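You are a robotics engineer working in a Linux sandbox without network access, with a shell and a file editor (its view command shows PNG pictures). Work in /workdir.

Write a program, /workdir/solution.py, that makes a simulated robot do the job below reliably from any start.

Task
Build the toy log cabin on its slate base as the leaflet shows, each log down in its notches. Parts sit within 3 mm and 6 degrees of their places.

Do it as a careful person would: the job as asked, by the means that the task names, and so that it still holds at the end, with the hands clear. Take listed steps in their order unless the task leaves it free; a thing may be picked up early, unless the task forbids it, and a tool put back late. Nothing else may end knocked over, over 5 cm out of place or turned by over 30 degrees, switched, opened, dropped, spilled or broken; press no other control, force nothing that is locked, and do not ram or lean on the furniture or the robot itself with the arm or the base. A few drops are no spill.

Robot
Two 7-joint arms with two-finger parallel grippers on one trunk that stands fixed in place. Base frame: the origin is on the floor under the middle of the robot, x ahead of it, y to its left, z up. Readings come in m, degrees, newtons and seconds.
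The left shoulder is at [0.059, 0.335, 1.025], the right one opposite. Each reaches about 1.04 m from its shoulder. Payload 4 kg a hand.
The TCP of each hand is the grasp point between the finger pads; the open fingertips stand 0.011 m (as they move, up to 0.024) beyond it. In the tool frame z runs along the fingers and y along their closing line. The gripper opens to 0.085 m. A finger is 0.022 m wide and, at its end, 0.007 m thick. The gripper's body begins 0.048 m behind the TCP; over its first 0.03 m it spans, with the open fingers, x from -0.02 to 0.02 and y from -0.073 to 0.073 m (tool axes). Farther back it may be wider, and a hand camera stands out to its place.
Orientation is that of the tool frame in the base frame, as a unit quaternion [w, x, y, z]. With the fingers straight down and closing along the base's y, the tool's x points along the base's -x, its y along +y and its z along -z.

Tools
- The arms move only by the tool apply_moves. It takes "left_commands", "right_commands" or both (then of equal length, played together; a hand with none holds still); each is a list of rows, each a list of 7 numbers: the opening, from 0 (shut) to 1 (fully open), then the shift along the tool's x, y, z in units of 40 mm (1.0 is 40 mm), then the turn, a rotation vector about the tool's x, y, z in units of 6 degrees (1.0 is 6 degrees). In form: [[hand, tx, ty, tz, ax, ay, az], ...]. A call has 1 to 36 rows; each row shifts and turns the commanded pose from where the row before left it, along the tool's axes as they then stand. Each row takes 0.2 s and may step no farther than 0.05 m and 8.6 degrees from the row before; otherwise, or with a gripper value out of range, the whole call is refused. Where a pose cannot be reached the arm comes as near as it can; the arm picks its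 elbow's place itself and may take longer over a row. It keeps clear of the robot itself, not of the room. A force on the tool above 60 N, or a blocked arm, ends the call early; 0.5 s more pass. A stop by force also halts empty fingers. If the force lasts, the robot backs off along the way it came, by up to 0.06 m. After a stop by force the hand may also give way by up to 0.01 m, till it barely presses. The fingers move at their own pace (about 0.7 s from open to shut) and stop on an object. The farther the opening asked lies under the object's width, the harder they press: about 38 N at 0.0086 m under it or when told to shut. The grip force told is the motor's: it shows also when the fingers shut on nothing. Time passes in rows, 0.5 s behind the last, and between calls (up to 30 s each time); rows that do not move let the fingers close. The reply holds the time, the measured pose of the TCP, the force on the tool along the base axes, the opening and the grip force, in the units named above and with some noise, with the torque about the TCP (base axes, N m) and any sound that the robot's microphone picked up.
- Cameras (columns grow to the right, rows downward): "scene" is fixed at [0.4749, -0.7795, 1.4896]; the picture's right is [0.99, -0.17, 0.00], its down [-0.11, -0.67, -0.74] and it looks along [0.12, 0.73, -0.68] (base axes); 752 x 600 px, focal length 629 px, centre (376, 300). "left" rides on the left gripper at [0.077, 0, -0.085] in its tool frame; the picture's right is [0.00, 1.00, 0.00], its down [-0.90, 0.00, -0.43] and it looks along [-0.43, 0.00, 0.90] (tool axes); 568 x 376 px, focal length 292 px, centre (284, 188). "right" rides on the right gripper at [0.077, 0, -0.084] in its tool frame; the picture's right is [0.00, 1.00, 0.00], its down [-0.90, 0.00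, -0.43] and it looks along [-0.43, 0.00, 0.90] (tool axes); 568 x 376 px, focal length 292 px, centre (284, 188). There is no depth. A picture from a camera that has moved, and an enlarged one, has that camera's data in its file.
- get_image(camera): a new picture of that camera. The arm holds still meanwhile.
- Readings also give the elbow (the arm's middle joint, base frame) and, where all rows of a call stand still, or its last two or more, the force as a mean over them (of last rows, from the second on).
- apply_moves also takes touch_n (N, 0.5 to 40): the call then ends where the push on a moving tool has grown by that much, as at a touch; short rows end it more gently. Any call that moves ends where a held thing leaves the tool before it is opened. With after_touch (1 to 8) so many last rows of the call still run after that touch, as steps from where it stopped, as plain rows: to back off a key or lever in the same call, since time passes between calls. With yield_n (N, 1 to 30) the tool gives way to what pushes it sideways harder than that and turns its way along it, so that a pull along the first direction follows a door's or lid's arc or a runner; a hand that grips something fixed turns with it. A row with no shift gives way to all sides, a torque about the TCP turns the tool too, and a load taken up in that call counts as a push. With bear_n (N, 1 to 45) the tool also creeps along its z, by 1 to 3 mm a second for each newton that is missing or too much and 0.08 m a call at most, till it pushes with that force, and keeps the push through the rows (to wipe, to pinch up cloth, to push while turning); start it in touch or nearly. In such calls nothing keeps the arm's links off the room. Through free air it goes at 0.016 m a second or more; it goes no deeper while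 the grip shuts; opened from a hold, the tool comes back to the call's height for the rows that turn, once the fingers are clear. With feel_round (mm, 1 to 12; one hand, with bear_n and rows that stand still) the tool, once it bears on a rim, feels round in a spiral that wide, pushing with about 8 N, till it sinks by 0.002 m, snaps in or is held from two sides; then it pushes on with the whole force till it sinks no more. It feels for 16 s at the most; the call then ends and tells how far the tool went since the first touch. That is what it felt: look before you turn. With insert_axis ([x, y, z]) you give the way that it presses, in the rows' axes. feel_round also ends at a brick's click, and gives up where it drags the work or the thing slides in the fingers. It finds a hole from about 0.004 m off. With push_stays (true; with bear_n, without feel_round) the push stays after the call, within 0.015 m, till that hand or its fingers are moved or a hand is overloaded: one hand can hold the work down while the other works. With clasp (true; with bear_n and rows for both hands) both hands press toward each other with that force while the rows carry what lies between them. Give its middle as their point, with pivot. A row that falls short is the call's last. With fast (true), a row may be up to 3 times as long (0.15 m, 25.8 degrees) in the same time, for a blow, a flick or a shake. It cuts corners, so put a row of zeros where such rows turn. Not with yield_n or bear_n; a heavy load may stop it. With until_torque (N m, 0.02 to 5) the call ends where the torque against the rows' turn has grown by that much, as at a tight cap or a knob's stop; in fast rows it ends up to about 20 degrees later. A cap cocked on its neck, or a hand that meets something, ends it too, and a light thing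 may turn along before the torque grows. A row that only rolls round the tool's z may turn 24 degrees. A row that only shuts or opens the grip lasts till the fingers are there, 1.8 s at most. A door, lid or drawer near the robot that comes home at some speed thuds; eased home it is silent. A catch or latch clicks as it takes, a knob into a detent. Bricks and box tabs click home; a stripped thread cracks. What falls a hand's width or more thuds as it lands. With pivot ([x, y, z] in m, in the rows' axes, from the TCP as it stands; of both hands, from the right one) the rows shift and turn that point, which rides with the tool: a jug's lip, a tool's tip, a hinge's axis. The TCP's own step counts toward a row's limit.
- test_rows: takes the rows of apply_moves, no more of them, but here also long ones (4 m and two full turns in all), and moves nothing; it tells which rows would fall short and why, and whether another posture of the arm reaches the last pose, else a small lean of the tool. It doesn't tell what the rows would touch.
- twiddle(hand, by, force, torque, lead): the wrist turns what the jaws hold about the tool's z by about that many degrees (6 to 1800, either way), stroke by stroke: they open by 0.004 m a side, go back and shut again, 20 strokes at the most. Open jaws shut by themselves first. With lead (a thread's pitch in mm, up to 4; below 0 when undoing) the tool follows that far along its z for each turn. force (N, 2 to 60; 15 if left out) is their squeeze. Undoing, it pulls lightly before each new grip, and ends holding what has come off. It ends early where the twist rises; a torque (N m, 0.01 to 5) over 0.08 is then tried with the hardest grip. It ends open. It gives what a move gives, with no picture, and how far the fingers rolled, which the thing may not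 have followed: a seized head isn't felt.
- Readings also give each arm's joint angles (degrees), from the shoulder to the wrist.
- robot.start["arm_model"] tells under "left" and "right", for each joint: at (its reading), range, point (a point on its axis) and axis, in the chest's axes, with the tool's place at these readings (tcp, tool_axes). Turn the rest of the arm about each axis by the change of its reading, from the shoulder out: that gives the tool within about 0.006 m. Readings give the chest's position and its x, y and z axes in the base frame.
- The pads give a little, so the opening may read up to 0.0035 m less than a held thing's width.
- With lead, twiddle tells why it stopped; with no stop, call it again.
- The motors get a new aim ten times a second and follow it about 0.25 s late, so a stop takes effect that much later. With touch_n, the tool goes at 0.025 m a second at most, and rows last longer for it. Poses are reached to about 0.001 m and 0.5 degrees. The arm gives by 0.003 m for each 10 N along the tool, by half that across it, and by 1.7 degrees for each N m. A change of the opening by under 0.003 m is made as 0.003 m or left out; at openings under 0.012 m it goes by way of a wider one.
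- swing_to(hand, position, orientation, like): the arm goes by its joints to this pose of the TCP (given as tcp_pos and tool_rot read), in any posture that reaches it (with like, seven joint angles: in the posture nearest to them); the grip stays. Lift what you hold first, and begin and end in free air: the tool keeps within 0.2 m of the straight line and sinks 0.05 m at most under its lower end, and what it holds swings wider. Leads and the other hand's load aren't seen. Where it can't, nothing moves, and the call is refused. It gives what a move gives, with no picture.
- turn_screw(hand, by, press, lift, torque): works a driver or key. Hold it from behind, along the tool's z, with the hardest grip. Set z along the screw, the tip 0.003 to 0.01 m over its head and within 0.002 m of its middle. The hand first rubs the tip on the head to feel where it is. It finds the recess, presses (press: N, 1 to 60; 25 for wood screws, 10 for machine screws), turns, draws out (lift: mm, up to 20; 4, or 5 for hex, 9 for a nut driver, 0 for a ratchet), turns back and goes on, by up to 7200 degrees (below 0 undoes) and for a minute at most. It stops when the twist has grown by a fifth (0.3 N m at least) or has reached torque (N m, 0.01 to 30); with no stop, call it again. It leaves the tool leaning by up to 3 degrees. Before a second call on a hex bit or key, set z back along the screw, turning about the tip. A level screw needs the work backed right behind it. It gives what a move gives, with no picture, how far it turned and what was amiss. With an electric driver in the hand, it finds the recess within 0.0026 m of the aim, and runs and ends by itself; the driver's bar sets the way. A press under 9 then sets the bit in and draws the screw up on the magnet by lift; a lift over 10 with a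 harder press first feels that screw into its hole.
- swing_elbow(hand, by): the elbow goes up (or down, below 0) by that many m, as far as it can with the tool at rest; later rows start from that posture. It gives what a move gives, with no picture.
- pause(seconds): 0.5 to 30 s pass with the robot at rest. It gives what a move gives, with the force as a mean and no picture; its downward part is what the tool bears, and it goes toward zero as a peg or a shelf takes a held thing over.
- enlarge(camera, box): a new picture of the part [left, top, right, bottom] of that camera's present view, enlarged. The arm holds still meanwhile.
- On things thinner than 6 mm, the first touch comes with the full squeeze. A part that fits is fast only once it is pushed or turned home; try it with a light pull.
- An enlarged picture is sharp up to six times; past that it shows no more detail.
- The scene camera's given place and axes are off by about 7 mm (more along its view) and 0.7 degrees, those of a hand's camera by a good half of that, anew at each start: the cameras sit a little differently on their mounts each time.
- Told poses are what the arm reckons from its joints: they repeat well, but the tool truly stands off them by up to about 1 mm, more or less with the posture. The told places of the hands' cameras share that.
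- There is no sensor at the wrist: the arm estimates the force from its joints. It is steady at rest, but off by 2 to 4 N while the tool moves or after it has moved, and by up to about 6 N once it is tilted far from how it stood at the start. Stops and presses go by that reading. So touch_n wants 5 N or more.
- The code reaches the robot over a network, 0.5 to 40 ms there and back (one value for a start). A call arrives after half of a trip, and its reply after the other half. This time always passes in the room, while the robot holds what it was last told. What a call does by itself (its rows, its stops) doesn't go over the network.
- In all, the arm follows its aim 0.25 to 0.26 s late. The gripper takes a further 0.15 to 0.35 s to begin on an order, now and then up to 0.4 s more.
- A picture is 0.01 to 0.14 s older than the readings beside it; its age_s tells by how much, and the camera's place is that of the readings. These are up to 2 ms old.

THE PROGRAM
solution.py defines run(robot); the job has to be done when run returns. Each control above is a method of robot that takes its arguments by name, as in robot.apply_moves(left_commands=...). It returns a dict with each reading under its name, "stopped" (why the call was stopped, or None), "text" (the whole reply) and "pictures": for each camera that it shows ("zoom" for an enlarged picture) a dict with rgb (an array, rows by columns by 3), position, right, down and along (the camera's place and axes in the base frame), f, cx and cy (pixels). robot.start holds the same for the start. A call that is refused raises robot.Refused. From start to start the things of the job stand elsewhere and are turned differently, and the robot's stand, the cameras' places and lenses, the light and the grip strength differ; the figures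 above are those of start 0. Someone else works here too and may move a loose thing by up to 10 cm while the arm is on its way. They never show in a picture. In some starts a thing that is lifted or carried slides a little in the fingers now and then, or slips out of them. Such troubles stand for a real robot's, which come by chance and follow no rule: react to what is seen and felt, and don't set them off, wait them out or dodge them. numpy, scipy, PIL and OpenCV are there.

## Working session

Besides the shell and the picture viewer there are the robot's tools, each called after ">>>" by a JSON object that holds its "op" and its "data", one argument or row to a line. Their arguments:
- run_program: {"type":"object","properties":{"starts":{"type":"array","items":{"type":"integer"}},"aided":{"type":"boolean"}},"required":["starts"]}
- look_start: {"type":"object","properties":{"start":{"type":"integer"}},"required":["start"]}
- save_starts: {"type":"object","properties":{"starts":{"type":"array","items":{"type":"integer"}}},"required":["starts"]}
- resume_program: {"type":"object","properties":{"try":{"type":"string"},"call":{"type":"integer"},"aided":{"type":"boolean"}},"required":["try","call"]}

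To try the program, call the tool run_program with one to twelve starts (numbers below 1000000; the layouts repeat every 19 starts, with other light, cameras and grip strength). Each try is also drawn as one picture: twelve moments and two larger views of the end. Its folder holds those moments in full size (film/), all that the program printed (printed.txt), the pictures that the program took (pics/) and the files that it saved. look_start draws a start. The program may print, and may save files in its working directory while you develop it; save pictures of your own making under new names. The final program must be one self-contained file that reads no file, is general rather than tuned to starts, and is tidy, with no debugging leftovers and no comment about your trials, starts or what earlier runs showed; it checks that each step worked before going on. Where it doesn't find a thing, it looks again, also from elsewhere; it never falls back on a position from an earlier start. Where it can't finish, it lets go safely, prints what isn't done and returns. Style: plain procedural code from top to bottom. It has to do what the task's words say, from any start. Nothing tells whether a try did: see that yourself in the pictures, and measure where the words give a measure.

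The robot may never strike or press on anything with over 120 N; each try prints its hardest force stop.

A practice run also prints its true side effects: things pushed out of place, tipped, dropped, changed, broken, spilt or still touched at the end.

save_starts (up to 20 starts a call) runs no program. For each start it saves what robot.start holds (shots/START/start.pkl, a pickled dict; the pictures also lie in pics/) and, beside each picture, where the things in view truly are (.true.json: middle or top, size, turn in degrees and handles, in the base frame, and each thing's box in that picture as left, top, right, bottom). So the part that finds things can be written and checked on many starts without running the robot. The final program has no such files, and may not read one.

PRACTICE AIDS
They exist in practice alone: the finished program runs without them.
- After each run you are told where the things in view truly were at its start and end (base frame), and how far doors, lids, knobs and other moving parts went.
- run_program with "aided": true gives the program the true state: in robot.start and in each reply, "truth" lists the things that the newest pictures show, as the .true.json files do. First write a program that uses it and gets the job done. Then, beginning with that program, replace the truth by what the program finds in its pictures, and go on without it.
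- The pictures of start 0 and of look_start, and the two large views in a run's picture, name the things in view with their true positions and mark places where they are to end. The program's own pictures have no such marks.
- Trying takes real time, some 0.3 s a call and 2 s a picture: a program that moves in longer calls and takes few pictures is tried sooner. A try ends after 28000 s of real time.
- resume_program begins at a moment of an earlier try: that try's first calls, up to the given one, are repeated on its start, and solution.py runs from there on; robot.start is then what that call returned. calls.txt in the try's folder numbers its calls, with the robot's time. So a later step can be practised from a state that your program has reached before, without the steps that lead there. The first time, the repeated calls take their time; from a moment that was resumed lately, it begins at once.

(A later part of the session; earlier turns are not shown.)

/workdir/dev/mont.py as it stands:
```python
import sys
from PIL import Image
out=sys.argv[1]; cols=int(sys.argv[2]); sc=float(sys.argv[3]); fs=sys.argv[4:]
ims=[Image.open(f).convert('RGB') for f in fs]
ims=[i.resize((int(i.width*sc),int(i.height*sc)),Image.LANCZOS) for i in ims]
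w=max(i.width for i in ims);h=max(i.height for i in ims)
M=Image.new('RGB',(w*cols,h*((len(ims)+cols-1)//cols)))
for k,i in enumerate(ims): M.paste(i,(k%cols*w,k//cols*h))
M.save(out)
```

```bash
cd /workdir && cat src/e_survey.py src/f_plan.py
```

```text
# ---------------------------------------------------------------- keeping track of the parts

KIT = {'long log': 4, 'short log': 4, 'stub log': 4, 'roof': 2, 'gable': 2, 'chimney': 1}
ALLOWED_SHIFT, ALLOWED_TURN = 3 * MM, 6.0


def missing(job):
    have = [body['kind'] for body in standing(job) + [hand['load'] for hand in job['hands'] if hand['load']]]
    return {kind: count - have.count(kind) for kind, count in KIT.items() if count > have.count(kind)}


def astray(job, part):
    """Whether a loose part lies otherwise than flat on the table."""
    T, kind = where_is(part), part['kind']
    level = max((T @ turn)[2, 2] for turn in likenesses(kind)) > np.cos(np.radians(5))
    return not level or T[2, 3] > job['floor'] + resting(kind)[2, 3] + 3 * MM


def loose_leeway(job, part, size):
    return spread(size, size, size, 4, 2, size) if astray(job, part) else spread(size, size, 0.7, 0, 0, size)


def build_in(job, slot, part):
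    """Counts the part as built in. From now on its pose is kept in the base's frame."""
    base = job['cabin'][0]
    seat = inv(where_is(base)) @ where_is(part)
    places = [slot['T'] @ turn for turn in likenesses(part['kind'])]
    part['place'] = min(places, key=lambda place: np.linalg.norm(offset(place, seat)[3:]))
    part['chain'], slot['part'] = [base['chain'][0], link(seat)], part
    job['cabin'], job['loose'] = job['cabin'] + [part], without(job['loose'], part)


def take_out(job, slot):
    """Counts the slot's part as a loose one again."""
    part, slot['part'] = slot['part'], None
    part['chain'] = [link(where_is(part))]
    job['cabin'], job['loose'] = without(job['cabin'], part), job['loose'] + [part]


def in_the_way(job, slot, bodies):
    """Whether any of the bodies lies in this place or just over it."""
    points = moved(where_is(job['cabin'][0]) @ slot['T'], SHAPES[slot['kind']]['edges'][:, :3])
    return gap(np.vstack([points + [0, 0, z * MM] for z in (2, 8, 16, 28)]), bodies, 1 * MM) <= 0


def misfit(part):
    """How far a built-in part is from its place, as a share of what is allowed."""
    error = offset(part['place'], part['chain'][1]['T'])
    return max(np.linalg.norm(error[:3]) / ALLOWED_SHIFT, np.degrees(np.linalg.norm(error[3:])) / ALLOWED_TURN)


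def in_play(job, leeway=spread(1, 1, 0.4, 0.4, 0.4, 0.8)):
    """The built-in parts as free links, for they can slide and turn a little in their notches."""
    seats = [(part['chain'][1], part['place']) for part in job['cabin'][1:]]
    return [(seat, place @ nudge(offset(place, seat['T']) * [1, 1, 0, 0, 0, 1]), leeway) for seat, place in seats]


def register(job, view, earlier=None):
    """Finds where the hand truly is, and how the built-in parts lie. Near an earlier view the arm is off in the same way."""
    tool = view['chain'][0]
    if earlier:
        tool['T'] = view['told'] @ inv(earlier['told']) @ earlier['chain'][0]['T']
    anchor = (tool, tool['T'], spread(1.5, 1.5, 1.5, 0.15, 0.15, 0.15) * (0.4 if earlier else 1))
    fit([view], standing(job), standing(job), [anchor], (9, 5))
    fit([view], standing(job), standing(job), [anchor] + in_play(job), (6, 3, 2))


# ---------------------------------------------------------------- surveying the table

VIEW_LEEWAY = spread(0.7, 0.7, 0.7, 0.06, 0.06, 0.06)
MOST_KNOCKS = 2


def take_turn(job, hand):
    """Only one hand is over the table at a time."""
    if job['working'] is not hand:
        travel(job, job['working'], parking(job['working']))
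    job['working'] = hand


def hands_in_turn(job):
    return sorted(job['hands'], key=lambda hand: hand is not job['working'])


def look_from(job, hand, goals, most=4):
    """Pictures from those of these poses of the tool that are within reach and clear of everything."""
    views = []
    for goal in goals:
        clear = gap(moved(goal, hand_points(FULL_OPENING)), standing(job), 25 * MM) >= 25 * MM
        if len(views) < most and clear and strain(hand, goal) < 12 and job['knocks'] < MOST_KNOCKS:
            take_turn(job, hand)
            travel(job, hand, goal)
            hand['opening'] = FULL_OPENING
            views.append(take_view(job, hand))
        elif len(views) < most: note('SKIP view', clear, strain(hand, goal), bearing(hand, goal).round(2))  # note
    return views


def overview(job, hand, shift=0.0):
    """Pictures straight down on the hand's half of the table."""
    spots = [[x + shift, hand['side'] * (y + shift), 1.1] for x, y in ((0.58, 0.12), (0.77, 0.12), (0.77, 0.38), (0.58, 0.38))]
    return look_from(job, hand, [viewpoint(hand, spot, 0.0) for spot in spots])


def views_of_cabin(job):
    """Slanting pictures of the cabin from both ends."""
    height = max(where_is(body)[2, 3] for body in job['cabin'])
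    middle, views = (where_is(job['cabin'][0])[:3, 3] + [0, 0, height]) * [1, 1, 0.5], []
    for hand in hands_in_turn(job):
        side = hand['side']
        views += look_from(job, hand, [viewpoint(hand, middle, 0.27, (25, -side * 15), side * 60),
                                       viewpoint(hand, middle, 0.27, (20, -side * 20), -side * 90)])
    return views


def views_of_spot(job, spot):
    """Closer pictures of one spot, from the robot's side of it."""
    hand, outward = job['hands'][int(spot[1] < 0)], max(0, spot[0] - 0.72) * 150
    ways = itertools.product((0.24, 0.3), (35 + outward, 20 + outward), (-22, 0, 22))
    goals = [viewpoint(hand, spot, distance, lean) for distance, *lean in ways]
    return look_from(job, hand, sorted(goals, key=lambda goal: max(strain(hand, goal), 0.3)), 3)


def adjust(job, views, reaches, mounts=()):
    """Fits all known things and the views to each other, and the cameras' mounts if they are given."""
    base = job['cabin'][0]
    free = [(view['chain'][0], view['told'], VIEW_LEEWAY) for view in views] + list(mounts) + in_play(job)
    free.append((base['chain'][0], where_is(base), spread(4, 4, 4, 0, 0, 1.5)))
    free += [(part['chain'][0], where_is(part), loose_leeway(job, part, 2)) for part in job['loose']]
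    fingers = [view['riders'][0] for view in views] if mounts else []
    fit(views, standing(job), standing(job) + fingers, free, reaches)
    job['floor'] = where_is(base)[2, 3] - SLATE * MM


def doubtful(job, views, body, least):
    """Whether the pictures show enough of the body's place, and the body not in it."""
    share, count = support(showing(views, body, 4), standing(job), body)
    return count > 40 and share < least


def find_base(job, views):
    """Finds the base, which takes along what is built on it."""
    for view in views:
        sort_colours(view)
    floor = job['floor'] or table_height(views)
    found = detect(views, evidence(views, floor), floor, [], 'base', 1, 0.35 if job['cabin'] else 0.55)
    for base in found:
        job['cabin'] = job['cabin'] or [base]
        job['cabin'][0]['chain'][0]['T'] = where_is(base)
    return bool(found)


def find_parts(job, views, mounts=()):
    """Keeps the loose parts that are still where they were, and finds the others that lie flat on the table."""
    adjust(job, views, (8, 4), mounts)
    job['loose'] = [part for part in job['loose'] if not doubtful(job, views, part, telling_share(part['kind']) - 0.03)]
    for _ in range(2):
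        for view in views:
            sort_colours(view, standing(job))
        maps = evidence(views, job['floor'])
        for kind, count in missing(job).items():
            job['loose'] += detect(views, maps, job['floor'], standing(job), kind, count, telling_share(kind))
        adjust(job, views, (3,), mounts)
        if not missing(job):
            break
    note('survey', missing(job), round(job['floor'], 4))


def find_leaflet(job, views):
    """The leaflet makes the largest patch behind the base that isn't table, and stands on that patch's near edge."""
    for view in views:
        sort_colours(view, standing(job))
    seen, (x, y) = colours_at(views, job['floor']), where_is(job['cabin'][0])[:2, 3]
    other = (seen != HIDDEN).sum(0) > 3 * (seen == PLAIN).sum(0)
    other &= (GRID_X > x + 0.1) & (np.abs(GRID_Y - y) < 0.4)[:, None]
    labels = label(binary_opening(other, iterations=3))[0]
    rows, columns = np.nonzero(labels == 1 + np.bincount(labels.ravel(), minlength=2)[1:].argmax())
    if len(rows) < 1000:
        return []
    patch = np.c_[GRID_X[columns], GRID_Y[rows], np.full(len(rows), job['floor'])]
    frames = [pose(yaw=yaw) for yaw in range(-30, 31)]
    frames = [T @ pose(x=np.percentile(moved(inv(T), patch)[:, 0], 1)) for T in frames]
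    edge = min(frames, key=lambda T: moved(inv(T), patch)[:, 0].mean())
    depth, along, _ = moved(inv(edge), patch).T
    return [make_body('leaflet', edge @ pose(0, np.percentile(along[depth < 15 * MM], [1, 99]).mean(), job['floor']))]


def find_stray(job, views, kind):
    """Looks for one more part of this kind, which may be half hidden, rolled, tilted or on top of other things."""
    for _ in range(2):
        for view in views:
            sort_colours(view, standing(job))
        best = [make_body(kind, T) for T in stray_poses(views, job['floor'], kind, 6)]
        seats = [where_is(job['cabin'][0]) @ slot['T'] for slot in job['slots'] if slot['kind'] == kind and not slot['part']]
        guesses = best + [make_body(kind, T) for T in seats[:1]]
        shares = [tumble_to_fit(showing(views[::-1], body, 4), standing(job), body) for body in guesses]
        shares = [share - overlaps(body, standing(job)) for share, body in zip(shares, guesses)]
        if not guesses:
            break
        body = guesses[np.argmax(shares)]
        closer = views_of_spot(job, moved(where_is(body), body['shape']['points']).mean(0))
        for view in closer:
            register(job, view)
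        views += closer
        share = tumble_to_fit(closer, standing(job), body)
        note('STRAY', kind, np.round(shares, 2), '%.2f' % share, fmt(offset(np.eye(4), where_is(body))), views=views, job=job, extra_body=body)
        if share > telling_share(kind) - 0.05 and not overlaps(body, standing(job)):
            job['loose'].append(body)
            return True
    return False


def find_strays(job, views):
    for kind in missing(job):
        while kind in missing(job) and find_stray(job, views, kind):
            pass


def first_survey(job):
    """Finds the base and the parts, and with them how the cameras sit on the hands."""
    views = []
    for shift in (0.0, 0.04, -0.04):
        for hand in job['hands']:
            views += overview(job, hand, shift)
            calibrate_on_fingers(hand, views[-3:-1])
        if find_base(job, views):
            break
    else:
        return False
    views += views_of_cabin(job)
    find_parts(job, views, [(hand['mount'], hand['told'], MOUNT_LEEWAY) for hand in job['hands']])
    job['free out to'] = max(moved(where_is(job['cabin'][0]), SHAPES['base']['points'])[:, 0])
    job['leaflet'] = find_leaflet(job, views)
    note('leaflet', *[fmt(offset(np.eye(4), where_is(body))) for body in job['leaflet']], fmt(offset(np.eye(4), where_is(job['cabin'][0]))))
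    note('mounts', *[fmt(offset(hand['told'], hand['mount']['T'])) for hand in job['hands']])
    find_strays(job, views)
    return True


def check_cabin(job, views):
    """Takes the topmost parts that are not in their places off the count. Those under them are held by their notches."""
    adjust(job, views, (7, 4, 2))
    filled = [slot for slot in job['slots'] if slot['part']]
    for slot in filled: note('check', slot['name'], fmt(offset(slot['part']['place'], slot['part']['chain'][1]['T'])), '%.2f %d' % support(showing(views, slot['part'], 4), standing(job), slot['part']), quiet=True)  # note
    for slot in [slot for k, slot in enumerate(filled) if not in_the_way(job, slot, [other['part'] for other in filled[k + 1:]])]:
        if doubtful(job, views, slot['part'], 0.5) or misfit(slot['part']) > 0.95:
            note('AMISS', slot['name'], fmt(offset(slot['part']['place'], slot['part']['chain'][1]['T'])), views=views, job=job)
            take_out(job, slot)


def survey(job, shift):
    """Looks the cabin and the whole table over again."""
    views = [view for hand in hands_in_turn(job) for view in overview(job, hand, shift)]
    if doubtful(job, views, job['cabin'][0], 0.5):
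        note('MOVED base')
        find_base(job, views)
    views += views_of_cabin(job)
    check_cabin(job, views)
    find_parts(job, views)
    find_strays(job, views)


# ---------------------------------------------------------------- the leaflet's steps, and how to hold each part

def make_slot(kind, name, x, y, z, yaw=0.0):
    return {'kind': kind, 'name': f'{name} {kind}', 'T': pose(x * MM, y * MM, z * MM, yaw), 'part': None}


def leaflet_steps():
    """The places of all parts in the base's frame, in the leaflet's order."""
    slots, walls = [], (('left', -WALL_X), ('right', WALL_X))
    for course, z in (('lower', LOG_HEIGHT / 2), ('upper', LOG_HEIGHT * 1.5)):
        slots.append(make_slot('long log', f'{course} back', 0, WALL_Y, z))
        slots += [make_slot('stub log', f'{course} {side}', x, -WALL_Y, z) for side, x in walls]
        slots += [make_slot('short log', f'{course} {side}', x, 0, z + LOG_HEIGHT / 2, 90) for side, x in walls]
    eaves = LOG_HEIGHT * 2.5
    slots += [make_slot('long log', name, 0, y, eaves) for name, y in (('top back', WALL_Y), ('top front', -WALL_Y))]
    slots += [make_slot('gable', side, x, 0, eaves, 90) for side, x in walls]
    slots.append(make_slot('chimney', 'stone', 102.6, 0, 0))
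    for side, yaw in (('back', 90), ('front', -90)):
        slots.append(make_slot('roof', side, 0, 0, eaves + RIDGE, yaw))
        slots[-1]['T'] = slots[-1]['T'] @ pose(pitch=SLOPE) @ pose(x=40.5 * MM)
    return slots


CROSSINGS = {'long log': [(-WALL_X, 0), (WALL_X, 0)], 'short log': [(-WALL_Y, 0), (WALL_Y, 0)], 'stub log': [(0, 0)],
             'gable': [(-WALL_Y, 0), (WALL_Y, 0)], 'roof': [(30, -WALL_X), (30, WALL_X)], 'chimney': [(0, 0)]}


def bed(job, slot):
    """Where to set a part down, in the base's frame: the parts under it have some play, and it follows them part of the way."""
    points = moved(slot['T'], np.array([(x, y, 0) for x, y in CROSSINGS[slot['kind']]]) * MM)
    shifts = np.zeros(points.shape)
    for part, (k, point) in itertools.product(job['cabin'][1:], enumerate(points)):
        local = moved(inv(part['place']), point)
        if (np.abs(local) < part['shape']['points'].max(0))[:2].all():
            shifts[k, :2] = (moved(part['chain'][1]['T'], local) - point)[:2]
    span, middle = points[-1] - points[0], points.mean(0)
    yaw = np.degrees(np.cross(span, shifts[-1] - shifts[0])[2] / max(span @ span, 1e-9))
    share = [0, 1, 0] if slot['kind'] == 'roof' else 0.5
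    return pose(*(middle + shifts.mean(0) * share), yaw * np.max(share)) @ pose(*-middle) @ slot['T']


@functools.cache
def grips(kind):
    """Ways to hold a part, the best first: the tool's pose in the part's frame, the width between the pads and a cost.

    The tool may lean along the pads' faces, and on a round log also across them."""
    def grip(point, yaw, size, lean, deep, roll=0, cost=0.0):
        T = pose(*np.array(point) * MM, yaw) @ pose(roll=roll) @ pose(pitch=-lean) @ DOWN
        return {'T': T @ pose(z=deep * MM - fingertip(size * MM)), 'width': size * MM,
                'cost': cost + ((lean - 15) / 20) ** 2 + (roll / 18) ** 2}

    leans, steep, ways = range(-20, 41, 10), range(-90, 91, 10), []
    if 'log' in kind:
        spots = {'stub log': (-23, 23), 'short log': (0, -20, 20), 'long log': (0, -20, 20, -40, 40)}[kind]
        rolls = (0, -8, 8, -14, 14, -20, 20, -26, 26, -34, 34, -42, 42, -50, 50, -58, 58)
        for x, yaw, lean, deep, roll in itertools.product(spots, (0, 180), leans, (7, 5, 3), rolls):
            ways.append(grip((x, 0, 0), yaw, 27, lean, deep, roll, (7 - deep) / 4 + abs(x) / 4))
        for yaw, lean, roll in itertools.product((0, 180), leans, (-90, 90)):
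            ways.append(grip((spots[0], 0, 0), yaw, LOG_HEIGHT, lean, 6, roll))
    if kind == 'stub log':
        ways += [grip((0, 0, 0), yaw, 64, lean, deep, cost=(6 - deep) / 4) for yaw in (90, 270) for lean in steep for deep in (6, 3)]
    if kind == 'gable':
        ways += [grip((0, 0, 30), yaw, 26.4, lean, 4) for yaw in (0, 180) for lean in range(-40, 61, 10)]
    if kind == 'chimney':
        ways += [grip((9.5, 0, 122), yaw, 25.5 if yaw % 180 else 30, lean, 6) for yaw in (0, 90, 180, 270) for lean in steep]
    if kind == 'roof':
        for yaw, lean, x in itertools.product((0, 180), range(-10, 61, 5), (-14, 0, 14)):
            corners = moved(pose(pitch=-lean) @ DOWN, finger_shape(0.012)['solids'][0]['points'] - [0, 0, fingertip(0.012)])
            ways.append(grip((x, 0, 6.5 - corners[:, 2].min() / MM), yaw, 12, lean, 0, cost=abs(x) / 14))
    return sorted(ways, key=lambda way: way['cost'])


def lead_in(kind):
    """A part's poses on the way to its place: where it waits to be measured, two in free air and the rest by touch.

    The chimney fits its kerb closely, so it goes in corner first, is drawn against the kerb and is then set upright.
    A roof panel is let go just over the gables and short of their lips, so as not to push them, and slides home."""
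    def at(x, y, z):
        return pose(x * MM, y * MM, z * MM)

    if kind == 'chimney':
        tilt = at(22.3, -25, 0) @ pose(pitch=3, roll=6) @ at(-22.3, 25, 0)
        return [at(18, 0, 24), at(-1.3, 2.5, 16) @ tilt, at(-1.3, 2.5, 10) @ tilt, at(-1.3, 2.5, 2.8) @ tilt,
                at(-0.4, -2.4, 2.8) @ tilt, at(-0.4, -2.4, 2.8), at(-0.4, -1.5, -2)]
    if kind == 'roof':
        return [at(-8, 0, 26), at(-1.8, 0, 15), at(-1.8, 0, 9), at(-1.8, 0, 0.8)]
    return [at(0, 0, 28), at(0, 0, 15), at(0, 0, 10), at(0, 0, -2)]


BACK_OFF = pose(z=-55 * MM)


def room(job, T, size, play, others):
    """How much room the hand has on its way to this pose and while it shuts."""
    wide, shut = hand_points(size + 2 * play), hand_points(size)
    cloud = np.vstack([moved(T, shut)] + [moved(T @ pose(z=-back * MM), wide) for back in (0, 12, 30, 55)])
    above = 2 * (cloud[:, 2].min() - job['floor'])
    return min(gap(cloud, others, 6 * MM), above) if above > 0 else above


def effort(hand, T):
    """How awkward it is for this arm to work at this pose of the tool and just over it."""
    total = strain(hand, T)
    return total + 0.3 * strain(hand, shifted(T, [0, 0, 45 * MM])) if total < np.inf else total


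def way_length(hand, A, B):
    """A cost for how far a part is carried and turned."""
    return 3 * np.linalg.norm(B[:3, 3] - A[:3, 3]) + abs(bearing(hand, B)[5] - bearing(hand, A)[5]) / 120


def choose(job, parts, slot=None):
    """The best part, hand and grip for this place, or for just picking one up if there is no place. None if none will do."""
    best = {'cost': np.inf}
    for kind in {part['kind'] for part in parts}:
        flips = [turn for turn in likenesses(kind) if turn[0, 0] > 0]
        turns = [turn for turn in likenesses(kind) if turn[2, 2] > 0] if slot else [None]
        for way, part, hand, flip, turn in itertools.product(grips(kind), parts, job['hands'], flips, turns):
            if way['cost'] >= best['cost']:
                break
            pick = where_is(part) @ flip @ way['T']
            place = where_is(job['cabin'][0]) @ slot['T'] @ turn @ way['T'] if slot else pick
            cost = way['cost'] + effort(hand, pick)
            cost += effort(hand, place) + way_length(hand, pick, place) if cost < best['cost'] else 0
            if cost >= best['cost']:
                continue
            others = without(standing(job), part)
            there = room(job, place, way['width'], 3 * MM, others)
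            for play in (6 * MM, 4 * MM, 2.5 * MM) if there > 1 * MM else ():
                here = room(job, pick, way['width'], play, others)
                total = cost + sum(max(0, 1 - space / (5 * MM)) ** 2 * 4 for space in (here, there, play))
                if here > 1 * MM and total < best['cost']:
                    best = {'cost': total, 'part': part, 'hand': hand, 'grip': way['T'], 'width': way['width'], 'play': play,
                            'flip': flip, 'turn': turn, 'slot': slot}
                    best['note'] = (np.round([here * 1e3, there * 1e3, play * 1e3], 1), bearing(hand, pick).round(2), bearing(hand, place).round(2))  # note
    return best if 'part' in best else None


def next_move(job, slot):
    """Parts that lie astray come first, from the top down. What can't go straight into this place is to be laid aside."""
    strays = [part for part in job['loose'] if astray(job, part)]
    for part in sorted(strays, key=lambda part: -where_is(part)[2, 3]):
        due = part['kind'] == slot['kind'] and not in_the_way(job, slot, without(job['loose'], part))
        plan = (due and choose(job, [part], slot)) or choose(job, [part])
        if plan:
            return plan
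    if in_the_way(job, slot, job['loose']):
        return None
    parts = [part for part in job['loose'] if part['kind'] == slot['kind']]
    return choose(job, parts, slot) or choose(job, parts)
```

```bash
cd /workdir && cat src/g_build.py; cat dev/x_drop.py; dev/brief.sh 021_start{33,4,9,1,3,6}
```

```text
# ---------------------------------------------------------------- picking up and setting down

def back_off(job, hand):
    """Draws the hand straight back, slowly till the fingers are clear."""
    start = hand['aim']
    reach_for(job, hand, between(hand, start, start @ pose(z=-16 * MM), 4 * MM) + [start @ BACK_OFF], 13 * MM)


def pick(job, plan):
    """Looks at the part from close by, takes it and tells whether it is in the hand."""
    hand, part = plan['hand'], plan['part']
    take_turn(job, hand)
    hand['opening'], hand['size'] = min(plan['width'] + 2 * plan['play'], FULL_OPENING), plan['width']
    expected, others = where_is(part), without(standing(job), part)
    if not travel(job, hand, expected @ plan['flip'] @ plan['grip'] @ BACK_OFF):
        return False
    view = take_view(job, hand)
    register(job, view)
    share = slide_to_fit([view], others, part, (8, 4, 2), loose_leeway(job, part, 4))
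    note('pre', '%.2f' % share, 'tool', fmt(offset(view['told'], view['chain'][0]['T'])), 'part', fmt(offset(expected, where_is(part))), view=view, job=job)
    if share < telling_share(part['kind']) - 0.05:
        job['loose'] = without(job['loose'], part)
        return False
    goal = arm_error(view) @ where_is(part) @ plan['flip'] @ plan['grip']
    reach_for(job, hand, [goal @ pose(z=-40 * MM)], within=1.2 * MM)
    if feel_for(job, hand, goal, 7) < 2 * MM:
        hand['grip'] = link(inv(reading(job, hand)) @ goal @ inv(plan['grip']))
        hand['grip']['T'][1, 3] = inv(plan['grip'])[1, 3]
        set_fingers(job, hand, 0.0)
        note('grip', width(job, hand), job['reply'][hand['name'] + '_contact_force'], fmt(offset(goal, reading(job, hand))))
        if holding(job, hand):
            hand['load'], job['loose'] = part, without(job['loose'], part)
            return True
        set_fingers(job, hand, max(plan['width'], width(job, hand)) + 2 * plan['play'])
    note('blocked', fmt(offset(goal, reading(job, hand))))
    back_off(job, hand)
    return False


def measure_load(job, hand, earlier=None):
    """Measures the held part and the cabin in one picture. Returns the view if both are made out."""
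    if not holding(job, hand):
        return None
    view = take_view(job, hand)
    load = view['riders'][1]
    register(job, view, earlier)
    before, slide, results = hand['grip']['T'], link(np.eye(4)), []
    pads = pose(z=fingertip(hand['size']) - 8 * MM)
    grip = link(inv(pads) @ before)
    load['chain'] = [view['chain'][0], link(pads), slide, grip]
    roll = 3 if 'log' in hand['load']['kind'] and hand['size'] < 0.03 else 0
    for x, z, pitch in sorted(itertools.product((0, -7, 7), (0, 7), (0, -9, 9, -18, 18)), key=np.linalg.norm):
        slide['T'], grip['T'] = pose(x=x * MM, z=z * MM, pitch=pitch), inv(pads) @ before
        free = [(slide, slide['T'], spread(3, 0.7, 3, 0.5, 3, 0.7)), (grip, grip['T'], spread(0, 0, 0, roll, 0, 0))]
        fit([view], standing(job), [load], free, (9, 5, 2))
        results.append((support([view], standing(job), load)[0], pads @ slide['T'] @ grip['T']))
        if results[-1][0] > 0.75:
            break
    share, hand['grip']['T'] = max(results, key=lambda result: result[0])
    load['chain'] = [view['chain'][0], hand['grip']]
    cabin_share = support([view], standing(job), *job['cabin'])[0]
    note('load', len(results), '%.2f %.2f' % (share, cabin_share), 'tool', fmt(offset(view['told'], view['chain'][0]['T'])), 'grip', fmt(offset(before, hand['grip']['T'])), view=view, job=job)
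    return view if share > 0.6 and cabin_share > 0.55 else None


def unload(job, hand):
    """Takes the push off a part that has been set down."""
    give = (reading(job, hand) - hand['aim'])[:3, 3]
    follow(job, hand, [shifted(hand['aim'], give * [0.7, 0.7, 1] + [0, 0, 0.3 * MM])], still=1)


def let_go(job, hand, part):
    """Opens the fingers as wide as there is room for, and draws back."""
    others = without(standing(job), part)
    plays = [play for play in (6 * MM, 4.5 * MM) if room(job, hand['aim'], hand['size'], play, others) > 2 * MM]
    set_fingers(job, hand, hand['size'] + 2 * max(plays, default=3.5 * MM))
    hand['load'] = None
    back_off(job, hand)


def resting_spots(job, hand):
    """Poses of the tool that put the held part on the table: upright if the hand can do that, else turned part of the way."""
    kind, grip = hand['load']['kind'], hand['grip']['T']
    now = hand['aim'] @ grip
    upright = max(likenesses(kind), key=lambda turn: (now @ turn)[2, 2] + turn[0, 0] / 10)
    pitch, roll = Rotation.from_matrix((now @ upright)[:3, :3]).as_euler('ZYX', degrees=True)[1:]
    tilts = [pose(roll=roll * share) for share in np.arange(0, 1.01, 0.1)] if 'log' in kind else [np.eye(4), pose(pitch=pitch, roll=roll)]
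    for tilt in tilts:
        rest = resting(kind, tilt) @ upright @ inv(grip)
        if moved(rest, hand_points(hand['size'] + 7 * MM))[:, 2].min() > 0:
            places = itertools.product(np.arange(0.6, 0.8, 0.03), hand['side'] * np.arange(0.0, 0.5, 0.03), range(0, 360, 30))
            spots = [pose(x, y, job['floor'], yaw) @ rest for x, y, yaw in places]
            costs = np.array([2 * effort(hand, spot) + way_length(hand, spot, hand['aim']) for spot in spots])
            yield from [spots[k] for k in np.argsort(costs)[:(costs < 30).sum()]]


def lay_aside(job, hand):
    """Sets the held part down on a free spot of the table, or failing that where it was taken."""
    part, grip = hand['load'], hand['grip']['T']
    cloud = np.vstack([moved(grip, part['shape']['edges'][::3, :3]), hand_points(hand['size'] + 20 * MM)])
    free = (spot for spot in resting_spots(job, hand) if gap(moved(spot, cloud), standing(job), 20 * MM) >= 20 * MM)
    travel(job, hand, shifted(next(free, where_is(part) @ inv(grip)), [0, 0, 25 * MM]))
    if holding(job, hand):
        height = moved(hand['aim'] @ grip, part['shape']['points'])[:, 2].min() - job['floor']
        feel_for(job, hand, shifted(hand['aim'], [0, 0, -height - 8 * MM]), 5)
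        unload(job, hand)
        part['chain'] = [link(reading(job, hand) @ grip)]
        job['loose'].append(part)
        note('ASIDE', part['kind'], fmt(offset(np.eye(4), where_is(part))))
        let_go(job, hand, part)


def lies_off(job, hand, goal, turn):
    """Where the held part is now, seen from where it is to be."""
    return (inv(goal) @ reading(job, hand) @ hand['grip']['T'] @ turn)[:3, 3]


def slide_to(job, hand, goal, turn, x=0.0, y=0.0, down=0.0):
    """Shifts the held part sideways to this spot in the goal's frame, and presses it further. Tells how high it stands."""
    at = lies_off(job, hand, goal, turn)
    follow(job, hand, [shifted(hand['aim'], goal[:3, :3] @ [x - at[0], y - at[1], -down])], 0.7 * MM, still=1)
    return lies_off(job, hand, goal, turn)[2]


def work_in(job, hand, goal, turn):
    """Lowers the part by touch. If it lands on a rim, it is slid to and fro under a light push till it drops in."""
    kind = hand['load']['kind']
    path = [goal @ step @ turn @ inv(hand['grip']['T']) for step in lead_in(kind)]
    if not reach_for(job, hand, path[1:3], 10 * MM, 0.6 * MM):
        return False
    note('ready', np.round(lies_off(job, hand, goal, turn) * 1e3, 1), job['reply'][hand['name'] + '_joint angles'])
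    trim = (hand['aim'] - path[2])[:3, 3]
    for step in path[3:]:
        feel_for(job, hand, shifted(step, trim), 5 if step is path[3] or step is path[-1] else 10)
        note('touch', np.round(lies_off(job, hand, goal, turn) * 1e3, 1), job['reply'][hand['name'] + '_contact_force'])
    x, y, high = lies_off(job, hand, goal, turn)
    if kind == 'roof':
        return holding(job, hand) and high < 2.2 * MM
    if 1.2 * MM < high < 9 * MM and (kind != 'chimney' or high < 3.5 * MM):
        high = slide_to(job, hand, goal, turn, x, y, 3 * MM)
    sweep, rim = np.array([0.0, -1.0, -2.0, -0.8, 0.4, 1.3, 2.2]) * MM, high
    for x, y in [] if kind == 'chimney' else [(0, y) for y in sweep] + [(x, 0) for x in sweep]:
        if not max(3.5 * MM, rim - 1 * MM) < high < 9 * MM or not holding(job, hand):
            break
        high = slide_to(job, hand, goal, turn, x, y)
        note('slide', np.round(lies_off(job, hand, goal, turn) * 1e3, 1), job['reply'][hand['name'] + '_contact_force'])
    for _ in range(4):
        if high < 1.2 * MM or high > max(3.5 * MM, rim - 1 * MM) or not holding(job, hand):
            break
        high = slide_to(job, hand, goal, turn, *lies_off(job, hand, goal, turn)[:2], 3 * MM)
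        note('press', np.round(lies_off(job, hand, goal, turn) * 1e3, 1), job['reply'][hand['name'] + '_contact_force'])
    return holding(job, hand) and high < 1.8 * MM


def set_down(job, hand, slot, turn):
    """Lowers the held part into its place. Returns the view that it went by if it went all the way down, else None."""
    base, view = where_is(job['cabin'][0]), None
    waiting = base @ slot['T'] @ lead_in(slot['kind'])[0] @ turn
    if slot['kind'] == 'roof':
        # The panel hides the cabin from the camera, so that is first looked at from farther back.
        outlook = waiting @ inv(hand['grip']['T'])
        outlook = shifted(outlook, -80 * MM * outlook[:3, 0] * [1, 1, 0] + [0, 0, 45 * MM])
        view = measure_load(job, hand) if travel(job, hand, outlook) else None
        if view is None:
            return None
    if not travel(job, hand, waiting @ inv(hand['grip']['T'])):
        return None
    for variation in (pose(), pose(x=-0.8 * MM, yaw=0.5), pose(x=0.8 * MM, yaw=-0.5)):
        view = measure_load(job, hand, view)
        if view is None:
            return None
        hover = waiting @ inv(hand['grip']['T'])
        if room(job, base @ slot['T'] @ turn @ inv(hand['grip']['T']), hand['size'], 3 * MM, standing(job)) < -2 * MM:
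            note('NO ROOM')
            return None
        if work_in(job, hand, arm_error(view) @ base @ bed(job, slot) @ variation, turn):
            return view
        note('AGAIN')
        reach_for(job, hand, [shifted(hand['aim'], [0, 0, 16 * MM]), hover], 10 * MM)
    return None


def centre(job, hand, part, view):
    """Looks at the part in its seat while the fingers still hold it, and shifts it toward its place. Returns the last view."""
    seat, axes, before = part['chain'][1], where_is(job['cabin'][0])[:3, :3], np.inf
    for shifts_left in (3, 2, 1, 0):
        earlier, view = view, take_view(job, hand)
        register(job, view, earlier)
        error = (seat['T'] - part['place'])[:3, 3] * [1, 1, 0]
        size = np.linalg.norm(error)
        note('seated' if shifts_left == 3 else 'centre', '%.2f' % support([view], standing(job), part)[0], fmt(offset(part['place'], seat['T'])), job['reply'][hand['name'] + '_contact_force'], view=view, job=job)
        if not shifts_left or not 0.8 * MM < size < before + 0.2 * MM or support([view], standing(job), part)[0] < 0.6:
            break
        follow(job, hand, [shifted(hand['aim'], -axes @ error * min(1, 1.2 * MM / size))], 0.6 * MM, still=1)
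        seat['T'], before = shifted(seat['T'], -error / 4), size
    return view


def confirm(job, hand, slot, earlier, limit):
    """Looks at the part that was just let go. It stays built in if it lies well in its place and the others do too."""
    part, view = slot['part'], take_view(job, hand)
    register(job, view, earlier)
    share = support([view], standing(job), part)[0]
    note('seat', slot['name'], fmt(offset(slot['T'], part['chain'][1]['T'] @ inv(part['place']) @ slot['T'])), 'worst %.2f' % max(map(misfit, job['cabin'][1:])))
    note('confirm', '%.2f' % share, view=view, job=job)
    if share < 0.65 or misfit(part) > limit:
        note('AMISS', slot['name'])
        take_out(job, slot)
        return False
    return not any(doubtful(job, [view], other, 0.4) for other in job['cabin'])


def carry_out(job, plan, limit):
    """Takes a part to its place, or aside. Tells whether it is built in and all went as planned."""
    hand, slot = plan['hand'], plan['slot']
    if not pick(job, plan):
        return False
    view = slot and set_down(job, hand, slot, plan['turn'])
    if view:
        part = plan['part']
        if part['kind'] != 'roof':
            unload(job, hand)
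        part['chain'], hand['load'] = [link(inv(arm_error(view)) @ reading(job, hand) @ hand['grip']['T'])], None
        build_in(job, slot, part)
        note('held', fmt(offset(part['place'], part['chain'][1]['T'])), job['reply'][hand['name'] + '_contact_force'])
        if part['kind'] != 'roof':
            view = centre(job, hand, part, view)
        let_go(job, hand, part)
        return confirm(job, hand, slot, view, limit)
    if holding(job, hand):
        lay_aside(job, hand)
    note('LOST' if hand['load'] else 'aside', width(job, hand))
    hand['load'] = None
    return False


# ---------------------------------------------------------------- the whole job

def build(job):
    """Fills the places in order. Whenever a step fails, everything is looked over again."""
    setbacks = 0
    for _ in range(45):
        slot = next((slot for slot in job['slots'] if not slot['part']), None)
        if slot is None:
            check_cabin(job, views_of_cabin(job))
            if all(slot['part'] for slot in job['slots']):
                return
            continue
        note('STATE', slot['name'], job=job)
        plan = next_move(job, slot)
        note('PLAN', slot['name'], *([plan['hand']['name'], '%.1f' % plan['cost'], *plan['note'], '' if plan['slot'] else 'ASIDE'] if plan else []), job=job)
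        if plan and carry_out(job, plan, 0.8 if setbacks < 2 else 0.95):
            setbacks = 0
            continue
        setbacks += 1
        if setbacks > 5 or job['knocks'] >= MOST_KNOCKS:
            return
        survey(job, 0.03 * (setbacks % 3 - 1))


def finish(job):
    hand = job['working']
    if hand['load'] and holding(job, hand):
        lay_aside(job, hand)
    travel(job, hand, parking(hand))


def run(robot):
    job = {'robot': robot, 'reply': robot.start, 'slots': leaflet_steps(), 'cabin': [], 'loose': [], 'leaflet': [],
           'floor': 0.0, 'free out to': 9.0, 'knocks': 0}
    job['hands'] = [make_hand(job, name) for name in ('left', 'right')]
    job['working'] = job['hands'][1]
    try:
        if first_survey(job):
            build(job)
    except robot.Refused as refusal:
        print('The robot refused a move:', refusal)
    finish(job)
    left = [slot['name'] for slot in job['slots'] if not slot['part']]
    print('Not built in: ' + ', '.join(left) if left else 'The cabin is built, and all parts were seen in their places.')
_travel = travel
DROPS = {'rng': None, 'n': 0, 'last': None}
def travel(job, hand, goal):
    if DROPS['rng'] is None: DROPS['rng'] = np.random.default_rng(SEED + int(np.asarray(job['robot'].start['pictures']['left']['rgb'], int).sum()))
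    rng = DROPS['rng']
    near = hand['load'] and np.linalg.norm((goal - hand['aim'])[:2, 3]) < 0.1
    if not hand['load'] or near or DROPS['n'] >= MOST or DROPS['last'] is hand['load'] or rng.random() > CHANCE.get(hand['load']['kind'], CHANCE['log']):
        DROPS['last'] = hand['load']
        return _travel(job, hand, goal)
    route = low_route(job, hand, goal); k = int(rng.integers(2, len(route) + 1)); DROPS['n'] += 1
    path = [hand['aim']]
    for g in route[:k + 2]: path += between(hand, path[-1], g, 0.045)
    path += path[-1:] * 4
    ch = np.array([offset(A, B) for A, B in zip(path, path[1:])])[:36]
    rows = np.c_[np.zeros(len(ch)), ch[:, :3] / 0.04, np.degrees(ch[:, 3:]) / 6]
    rows[max(1, len(rows) - 7):, 0] = min(1, (hand['size'] + 0.012) / 0.085)
    job['reply'] = job['robot'].apply_moves(**{hand['name'] + '_commands': rows.tolist()}); hand['aim'] = path[len(rows)]
    note('LOST test', hand['load']['kind'], k, len(route), bearing(hand, hand['aim']).round(2))
    follow(job, hand, [shifted(hand['aim'], [0, 0, 0.03])]) if False else None
    hand['opening'] = min(0.085, hand['size'] + 0.012); job['reply'] = job['robot'].pause(seconds=0.5)
    return False
== 021_start33
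145 PLAN lower left short log left
     162 LOST test short log 4 18 [  0.61   0.28   0.8    2.48  -7.62 -68.19]
     164 LOST 0.0391
     214 survey {} 0.7396
214 PLAN lower left short log right
     241 LOST test short log 7 18 [  0.65  -0.1    0.85  18.18 -16.34 -40.95]
     242 LOST 0.0397
     291 survey {} 0.7396
291 PLAN lower left short log right
     318 LOST test short log 12 15 [ 0.69  0.14  0.83 29.98  0.01  0.31]
     319 LOST 0.0397
     368 survey {'short log': 1} 0.7397
     399 STRAY short log [-0.1  -0.1  -0.2   0.63  0.63  0.62 -0.44] 0.58 [678.3 92.2 776.6 -26.9 -14.4 27.7] #16
     418 STRAY short log [-0.09 -0.09  0.63  0.62  0.67  0.55 -0.51] 0.65 [684.0 95.5 777.2 13.8 -13.1 -149.5] #17
418 PLAN lower left short log right
     443 LOST test short log 17 20 [ 0.69  0.14  0.83 29.87 -0.15  0.11]
     444 LOST 0.0397
     494 survey {'short log': 2} 0.7396
     523 STRAY short log [ 0.5  -0.47  0.45  0.4  -0.55  0.47 -0.6 ] 0.65 [700.5 105.0 779.6 163.3 43.4 15.8] #19
     541 STRAY short log [ 0.54 -0.43  0.45  0.64 -0.44 -0.44 -0.62] 0.66 [700.4 105.1 779.4 163.2 43.4 15.4] #20
541 PLAN lower left short log left
     575 ASIDE short log [624.1 419.1 751.7 1.6 0.1 60.0]
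     631 survey {'short log': 2} 0.7396
     656 STRAY short log [-0.13  0.55 -0.45  0.6   0.66 -0.53 -0.69] 0.66 [688.6 91.4 777.5 159.0 45.2 16.8] #22
     674 STRAY short log [-0.11  0.54 -0.12  0.64 -0.12 -0.1  -0.7 ] 0.62 [680.7 86.3 776.4 142.6 38.9 22.2] #23
674 PLAN lower left short log left
     700 ASIDE short log [599.8 480.1 752.1 -0.3 -0.1 0.5]
     707 END cpu 142
== 021_start4
98 PLAN lower left stub log left
     113 blocked [-0.3 0.1 -2.1 0.1 -0.1 -0.1]
     164 survey {} 0.7399
164 PLAN lower left stub log left
     184 LOST test stub log 5 7 [ 0.66  0.14  0.81  9.94 -0.93 -4.17]
     185 LOST 0.076
     234 survey {} 0.74
234 PLAN lower left stub log left
     279 AGAIN
     306 AGAIN
     330 AGAIN
     339 ASIDE stub log [657.0 449.8 752.2 0.1 0.3 90.1]
     394 survey {'stub log': 1} 0.74
     420 STRAY stub log [ 0.95  0.95  0.96  0.93  0.96  0.61 -0.72] 0.94 [658.2 450.9 752.8 101.4 -100.3 -41.2] #11
420 PLAN lower left stub log left
     433 LOST test stub log 12 13 [ 0.66  0.14  0.81 29.87 -2.55 -4.39]
     434 LOST 0.076
     486 survey {'stub log': 1} 0.7399
     510 STRAY stub log [-0.4  -0.4  -0.08 -0.52 -0.07 -0.47 -0.07] 0.96 [665.7 138.9 768.0 124.7 -128.8 -0.8] #13
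     527 STRAY stub log [-0.05 -0.47 -0.49 -0.5  -0.41 -0.46 -0.06] 0.97 [665.8 138.9 767.9 -128.6 -124.6 1.8] #14
527 PLAN lower left stub log left
     544 AGAIN
     548 load 30 0.74 0.89 tool [-0.0 0.7 0.2 0.2 -0.0 0.0] grip [-0.5 2.2 10.8 0.8 -0.0 0.3] #17
     548 NO ROOM
     554 ASIDE stub log [537.4 76.4 773.8 -0.3 0.2 114.0]
     608 survey {} 0.74
608 PLAN lower left stub log left
     626 SOUND ['heard: thud']
     628 LOST test stub log 2 9 [ 0.56  0.09  0.81 10.23  3.47 18.4 ]
     629 LOST 0.076
     633 END cpu 83
== 021_start9
64 PLAN lower back long log left
      87 LOST test long log 12 18 [  0.75   0.06   0.82   7.94  -7.   -76.09]
      88 LOST 0.0393
     138 survey {'long log': 1} 0.7397
     165 STRAY long log [0.97 0.97 0.97 0.73 0.97 0.61 0.36] 0.97 [752.0 89.6 774.9 32.2 38.5 94.5] #2
165 PLAN lower back long log left
     181 LOST test long log 2 15 [  0.74   0.13   0.82   2.62 -20.31 -80.63]
     182 LOST 0.0393
     233 survey {'long log': 1} 0.7398
     260 STRAY long log [ 0.97  0.98  0.63  0.98  0.53  0.98 -0.67] 0.97 [749.8 91.1 775.0 108.7 -90.7 -36.9] #4
260 PLAN lower back long log left
     281 ASIDE long log [599.4 479.6 753.8 -17.6 17.4 -88.9]
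     336 survey {} 0.7398
336 PLAN lower back long log left
     355 LOST test long log 6 18 [  0.64   0.34   0.82   4.59 -10.18 -91.58]
     356 LOST 0.0396
     407 survey {} 0.7398
407 PLAN lower back long log left
     452 AGAIN
     479 AGAIN
     501 AGAIN
     511 ASIDE long log [597.2 479.1 752.7 -0.1 0.1 90.1]
     565 survey {} 0.7399
565 PLAN lower back long log left
     585 LOST test long log 10 18 [  0.69   0.19   0.82   7.28 -10.29 -93.27]
     586 LOST 0.0393
     590 END cpu 83
== 021_start1
64 PLAN lower back long log left
      86 blocked [0.1 0.1 0.4 -0.1 -0.1 0.1]
     137 survey {} 0.7398
137 PLAN lower back long log left
     158 LOST test long log 8 17 [ 0.73  0.09  0.82  7.76 -7.39 45.36]
     160 LOST 0.0386
     209 survey {} 0.7398
209 PLAN lower back long log left
     230 LOST test long log 8 13 [ 0.75  0.05  0.82 12.65 -3.84 73.32]
     231 LOST 0.0386
     281 survey {'long log': 1} 0.7399
     307 STRAY long log [ 0.96  0.96  0.96  0.77  0.74  0.96 -0.66] 0.97 [727.7 97.1 779.5 -4.2 5.8 75.0] #4
355 PLAN lower right stub log right
     372 LOST test stub log 5 8 [ 0.66 -0.03  0.81 19.38 -2.88 -9.19]
     373 LOST 0.076
     422 survey {'stub log': 1} 0.7398
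     446 STRAY stub log [ 0.99  0.99  0.58  0.48  0.49  0.38 -0.58] 0.94 [504.8 -10.2 753.2 83.0 72.6 57.4] #14
446 PLAN lower right stub log right
     462 LOST test stub log 8 24 [  0.54  -0.19   0.82  28.67   7.81 -39.26]
     463 LOST 0.076
     514 survey {'stub log': 1} 0.7398
     537 STRAY stub log [ 0.98  0.58  0.98  0.48  0.97  0.5  -0.62] 0.95 [536.8 -51.4 753.5 63.8 52.9 65.8] #16
    1000 END cpu 120
== 021_start3
144 PLAN lower left short log left
     162 LOST test short log 4 18 [ 0.56  0.27  0.82  4.87 16.23 70.34]
     163 LOST 0.0387
     213 survey {'short log': 1} 0.74
     236 STRAY short log [ 0.97  0.59  0.54  0.97  0.95  0.52 -0.41] 0.98 [544.1 298.9 753.5 63.5 53.8 67.4] #14
236 PLAN lower left short log left
     252 LOST test short log 5 16 [ 0.57  0.36  0.82 -5.08  4.76 62.8 ]
     253 LOST 0.0396
     303 survey {'short log': 1} 0.74
     325 STRAY short log [ 0.98  0.58  0.6   0.62  0.53  0.58 -0.46] 0.97 [568.2 332.6 753.3 61.8 56.3 70.5] #16
389 PLAN upper back long log left
     409 LOST test long log 16 18 [  0.75   0.07   0.84   2.49 -19.75 -83.27]
     410 LOST 0.0387
     462 survey {'long log': 1} 0.7399
     491 STRAY long log [-0.47 -0.55 -0.58 -0.55 -0.5   0.94  0.93] 0.99 [749.0 71.8 799.8 -22.0 -24.7 94.3] #27
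565 PLAN upper left short log left
     600 ASIDE short log [629.6 299.9 752.4 0.1 0.2 90.2]
     655 survey {} 0.7398
655 PLAN upper left short log left
     681 LOST test short log 8 17 [ 0.59  0.42  0.82  2.58 -1.36 53.76]
     682 LOST 0.0396
     732 survey {} 0.7398
    1029 END cpu 145
== 021_start6
118 PLAN lower right stub log left
     130 LOST test stub log 11 11 [  0.66  -0.     0.81  19.42  -3.93 -11.44]
     131 LOST 0.0762
     180 survey {'stub log': 1} 0.7407
     208 STRAY stub log [-0.38 -0.47 -0.44 -0.37 -0.07 -0.45 -0.07] 0.97 [662.3 -3.8 769.1 0.7 -1.2 -101.5] #10
     223 STRAY stub log [-0.51 -0.52 -0.48 -0.45 -0.5  -0.53 -0.08] 0.99 [662.3 -3.8 769.3 -113.6 139.0 -0.7] #11
223 PLAN lower right stub log left
     241 LOST test stub log 4 8 [ 0.63  0.02  0.81 19.59 -2.49 -7.54]
     242 LOST 0.0762
     290 survey {'stub log': 1} 0.7406
     319 STRAY stub log [-0.49 -0.47 -0.5  -0.47 -0.4  -0.42 -0.07] 0.96 [662.2 -3.8 769.1 113.2 -138.5 -1.5] #13
     334 STRAY stub log [-0.48 -0.49 -0.48 -0.5  -0.47 -0.47 -0.05] 0.97 [662.2 -3.9 769.0 -113.3 138.6 -1.6] #14
334 PLAN lower right stub log right
     350 AGAIN
     353 load 30 0.60 0.91 tool [0.5 0.3 0.3 -0.0 -0.0 -0.0] grip [-0.4 1.8 10.4 -1.5 -0.0 -0.2] #17
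     353 NO ROOM
     358 ASIDE stub log [567.5 21.2 767.7 0.4 0.0 68.9]
     411 survey {} 0.7406
444 PLAN lower left short log left
     458 LOST test short log 8 15 [  0.69   0.19   0.83   6.88  -4.89 -37.33]
     459 LOST 0.0394
     509 survey {} 0.7406
538 PLAN lower right short log right
     556 LOST test short log 5 16 [  0.6   -0.17   0.82   9.29 -14.26 -55.81]
     556 LOST 0.0388
     606 survey {} 0.7406
829 PLAN top front long log left
     835 pre 0.00 tool [-0.0 0.0 -0.0 0.0 -0.0 -0.0] part [-0.0 -0.0 -0.0 0.0 0.0 -0.0] #57
     892 survey {} 0.7405
987 PLAN stone chimney right 2.0 [6.
    1020 confirm 0.63 #76
    1020 AMISS stone chimney
    1076 survey {} 0.7405
    1198 END cpu 148
```

```bash
cd /workdir && awk '$1>=184 && $1<=345' runs/021_start4/notes.txt | grep -v -E 'slide|~stopped|~short' | cut -c1-190; echo; awk '$1>=355 && $1<=470' runs/021_start9/notes.txt | grep -v -E 'slide|~stopped|~short'| cut -c1-190
```

```text
 184 LOST test stub log 5 7 [ 0.66  0.14  0.81  9.94 -0.93 -4.17] 
 185 LOST 0.076 
 234 ~check lower back long log [0.0 -0.2 0.2 0.1 -0.1 0.3] 0.93 738 
 234 ~detect stub log [0.87] 
 234 survey {} 0.74 
 234 ~STATE lower left stub log call 108
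 234 PLAN lower left stub log left 0.3 [6.  4.9 6. ] [ 0.58  0.16  0.76  9.91 -1.3  -7.49] [ 0.66  0.14  0.78  9.97 -0.82 -4.7 ]  
 245 pre 0.88 tool [-0.2 -0.0 -0.3 0.1 -0.1 0.0] part [0.0 -0.1 -0.0 0.0 0.0 0.1] #7
 251 grip 0.064 [-1.8, -0.1, -0.2] [0.4 0.1 -0.1 0.2 -0.0 -0.3] 
 253 load 1 0.77 0.96 tool [-0.3 0.3 -0.3 0.1 -0.0 0.0] grip [-0.1 -0.2 -0.8 -0.0 0.0 -0.1] #8
 257 ready [-0.5  0.1 10.2] [3.9, 55.9, -29.4, 74.2, 36.0, 49.3, -38.6] 
 258 touch [0.2 0.4 6.4] [-0.8, 0.5, 0.5] 
 279 AGAIN 
 281 load 1 0.80 0.95 tool [-0.1 0.2 -0.5 0.1 -0.0 0.0] grip [-0.0 0.1 -0.0 0.6 -0.0 0.1] #9
 285 ready [-0.3 -0.7 10.7] [4.3, 55.3, -28.3, 75.2, 35.3, 47.9, -38.9] 
 286 touch [-0.3 -0.6  6.5] [-0.4, 0.8, -0.1] 
 306 AGAIN 
 307 load 1 0.80 0.97 tool [-0.4 0.2 -0.4 0.1 -0.1 0.0] grip [0.0 -0.0 0.1 0.3 -0.0 0.1] #10
 309 ready [-0.1 -0.2  9.6] [5.0, 54.9, -27.2, 76.1, 35.2, 46.5, -38.5] 
 310 touch [-0.3  0.1  6.5] [-0.9, 1.7, -1.3] 
 330 AGAIN 
 339 ASIDE stub log [657.0 449.8 752.2 0.1 0.3 90.1] 
 343 aside 0.076 

 355 LOST test long log 6 18 [  0.64   0.34   0.82   4.59 -10.18 -91.58] 
 356 LOST 0.0396 
 397 ~wrist left [54.3, 49.9, 64.5, 95.2, -77.9, 52.6, -22.1] 
 407 ~detect long log [0.91] 
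 407 survey {} 0.7398 
 407 ~STATE lower back long log call 174
 407 PLAN lower back long log left 2.6 [6. 5. 6.] [  0.63   0.4    0.77   8.96  -9.11 -84.47] [  0.75   0.03   0.79   7.12 -10.61 -95.11]  
 419 pre 0.84 tool [0.1 1.3 0.5 -0.0 -0.0 -0.1] part [0.0 0.1 0.3 0.0 -0.0 -0.1] #7
 424 grip 0.0268 [0.2, -1.5, -1.0] [0.3 0.6 -0.1 0.1 -0.2 0.1] 
 428 load 1 0.79 0.94 tool [0.5 0.9 0.4 -0.0 -0.0 -0.1] grip [0.6 -0.3 -1.3 0.4 -0.7 0.0] #8
 431 ready [-0.5  0.1 10.4] [33.1, 70.8, 45.7, 40.0, -54.0, 71.8, 92.0] 
 433 touch [-0.5  0.4  4.3] [0.4, -0.6, 0.8] 
 452 AGAIN 
 454 load 1 0.85 0.95 tool [0.5 1.0 0.5 -0.0 -0.0 -0.1] grip [-0.2 0.4 2.3 0.6 -0.1 0.5] #9
 458 ready [-0.3 -0.  10.4] [33.0, 70.2, 43.9, 41.4, -52.5, 70.0, 92.5] 
 459 touch [-0.4  0.3  6.4] [-0.2, -0.6, -0.5] 
```

```bash
cd /workdir && python3 dev/mont.py dev/m.png 2 1 runs/021_start4/v007.jpg runs/021_start4/v008.jpg runs/021_start9/v007.jpg runs/021_start9/v008.jpg
```

```text
(no output)
```

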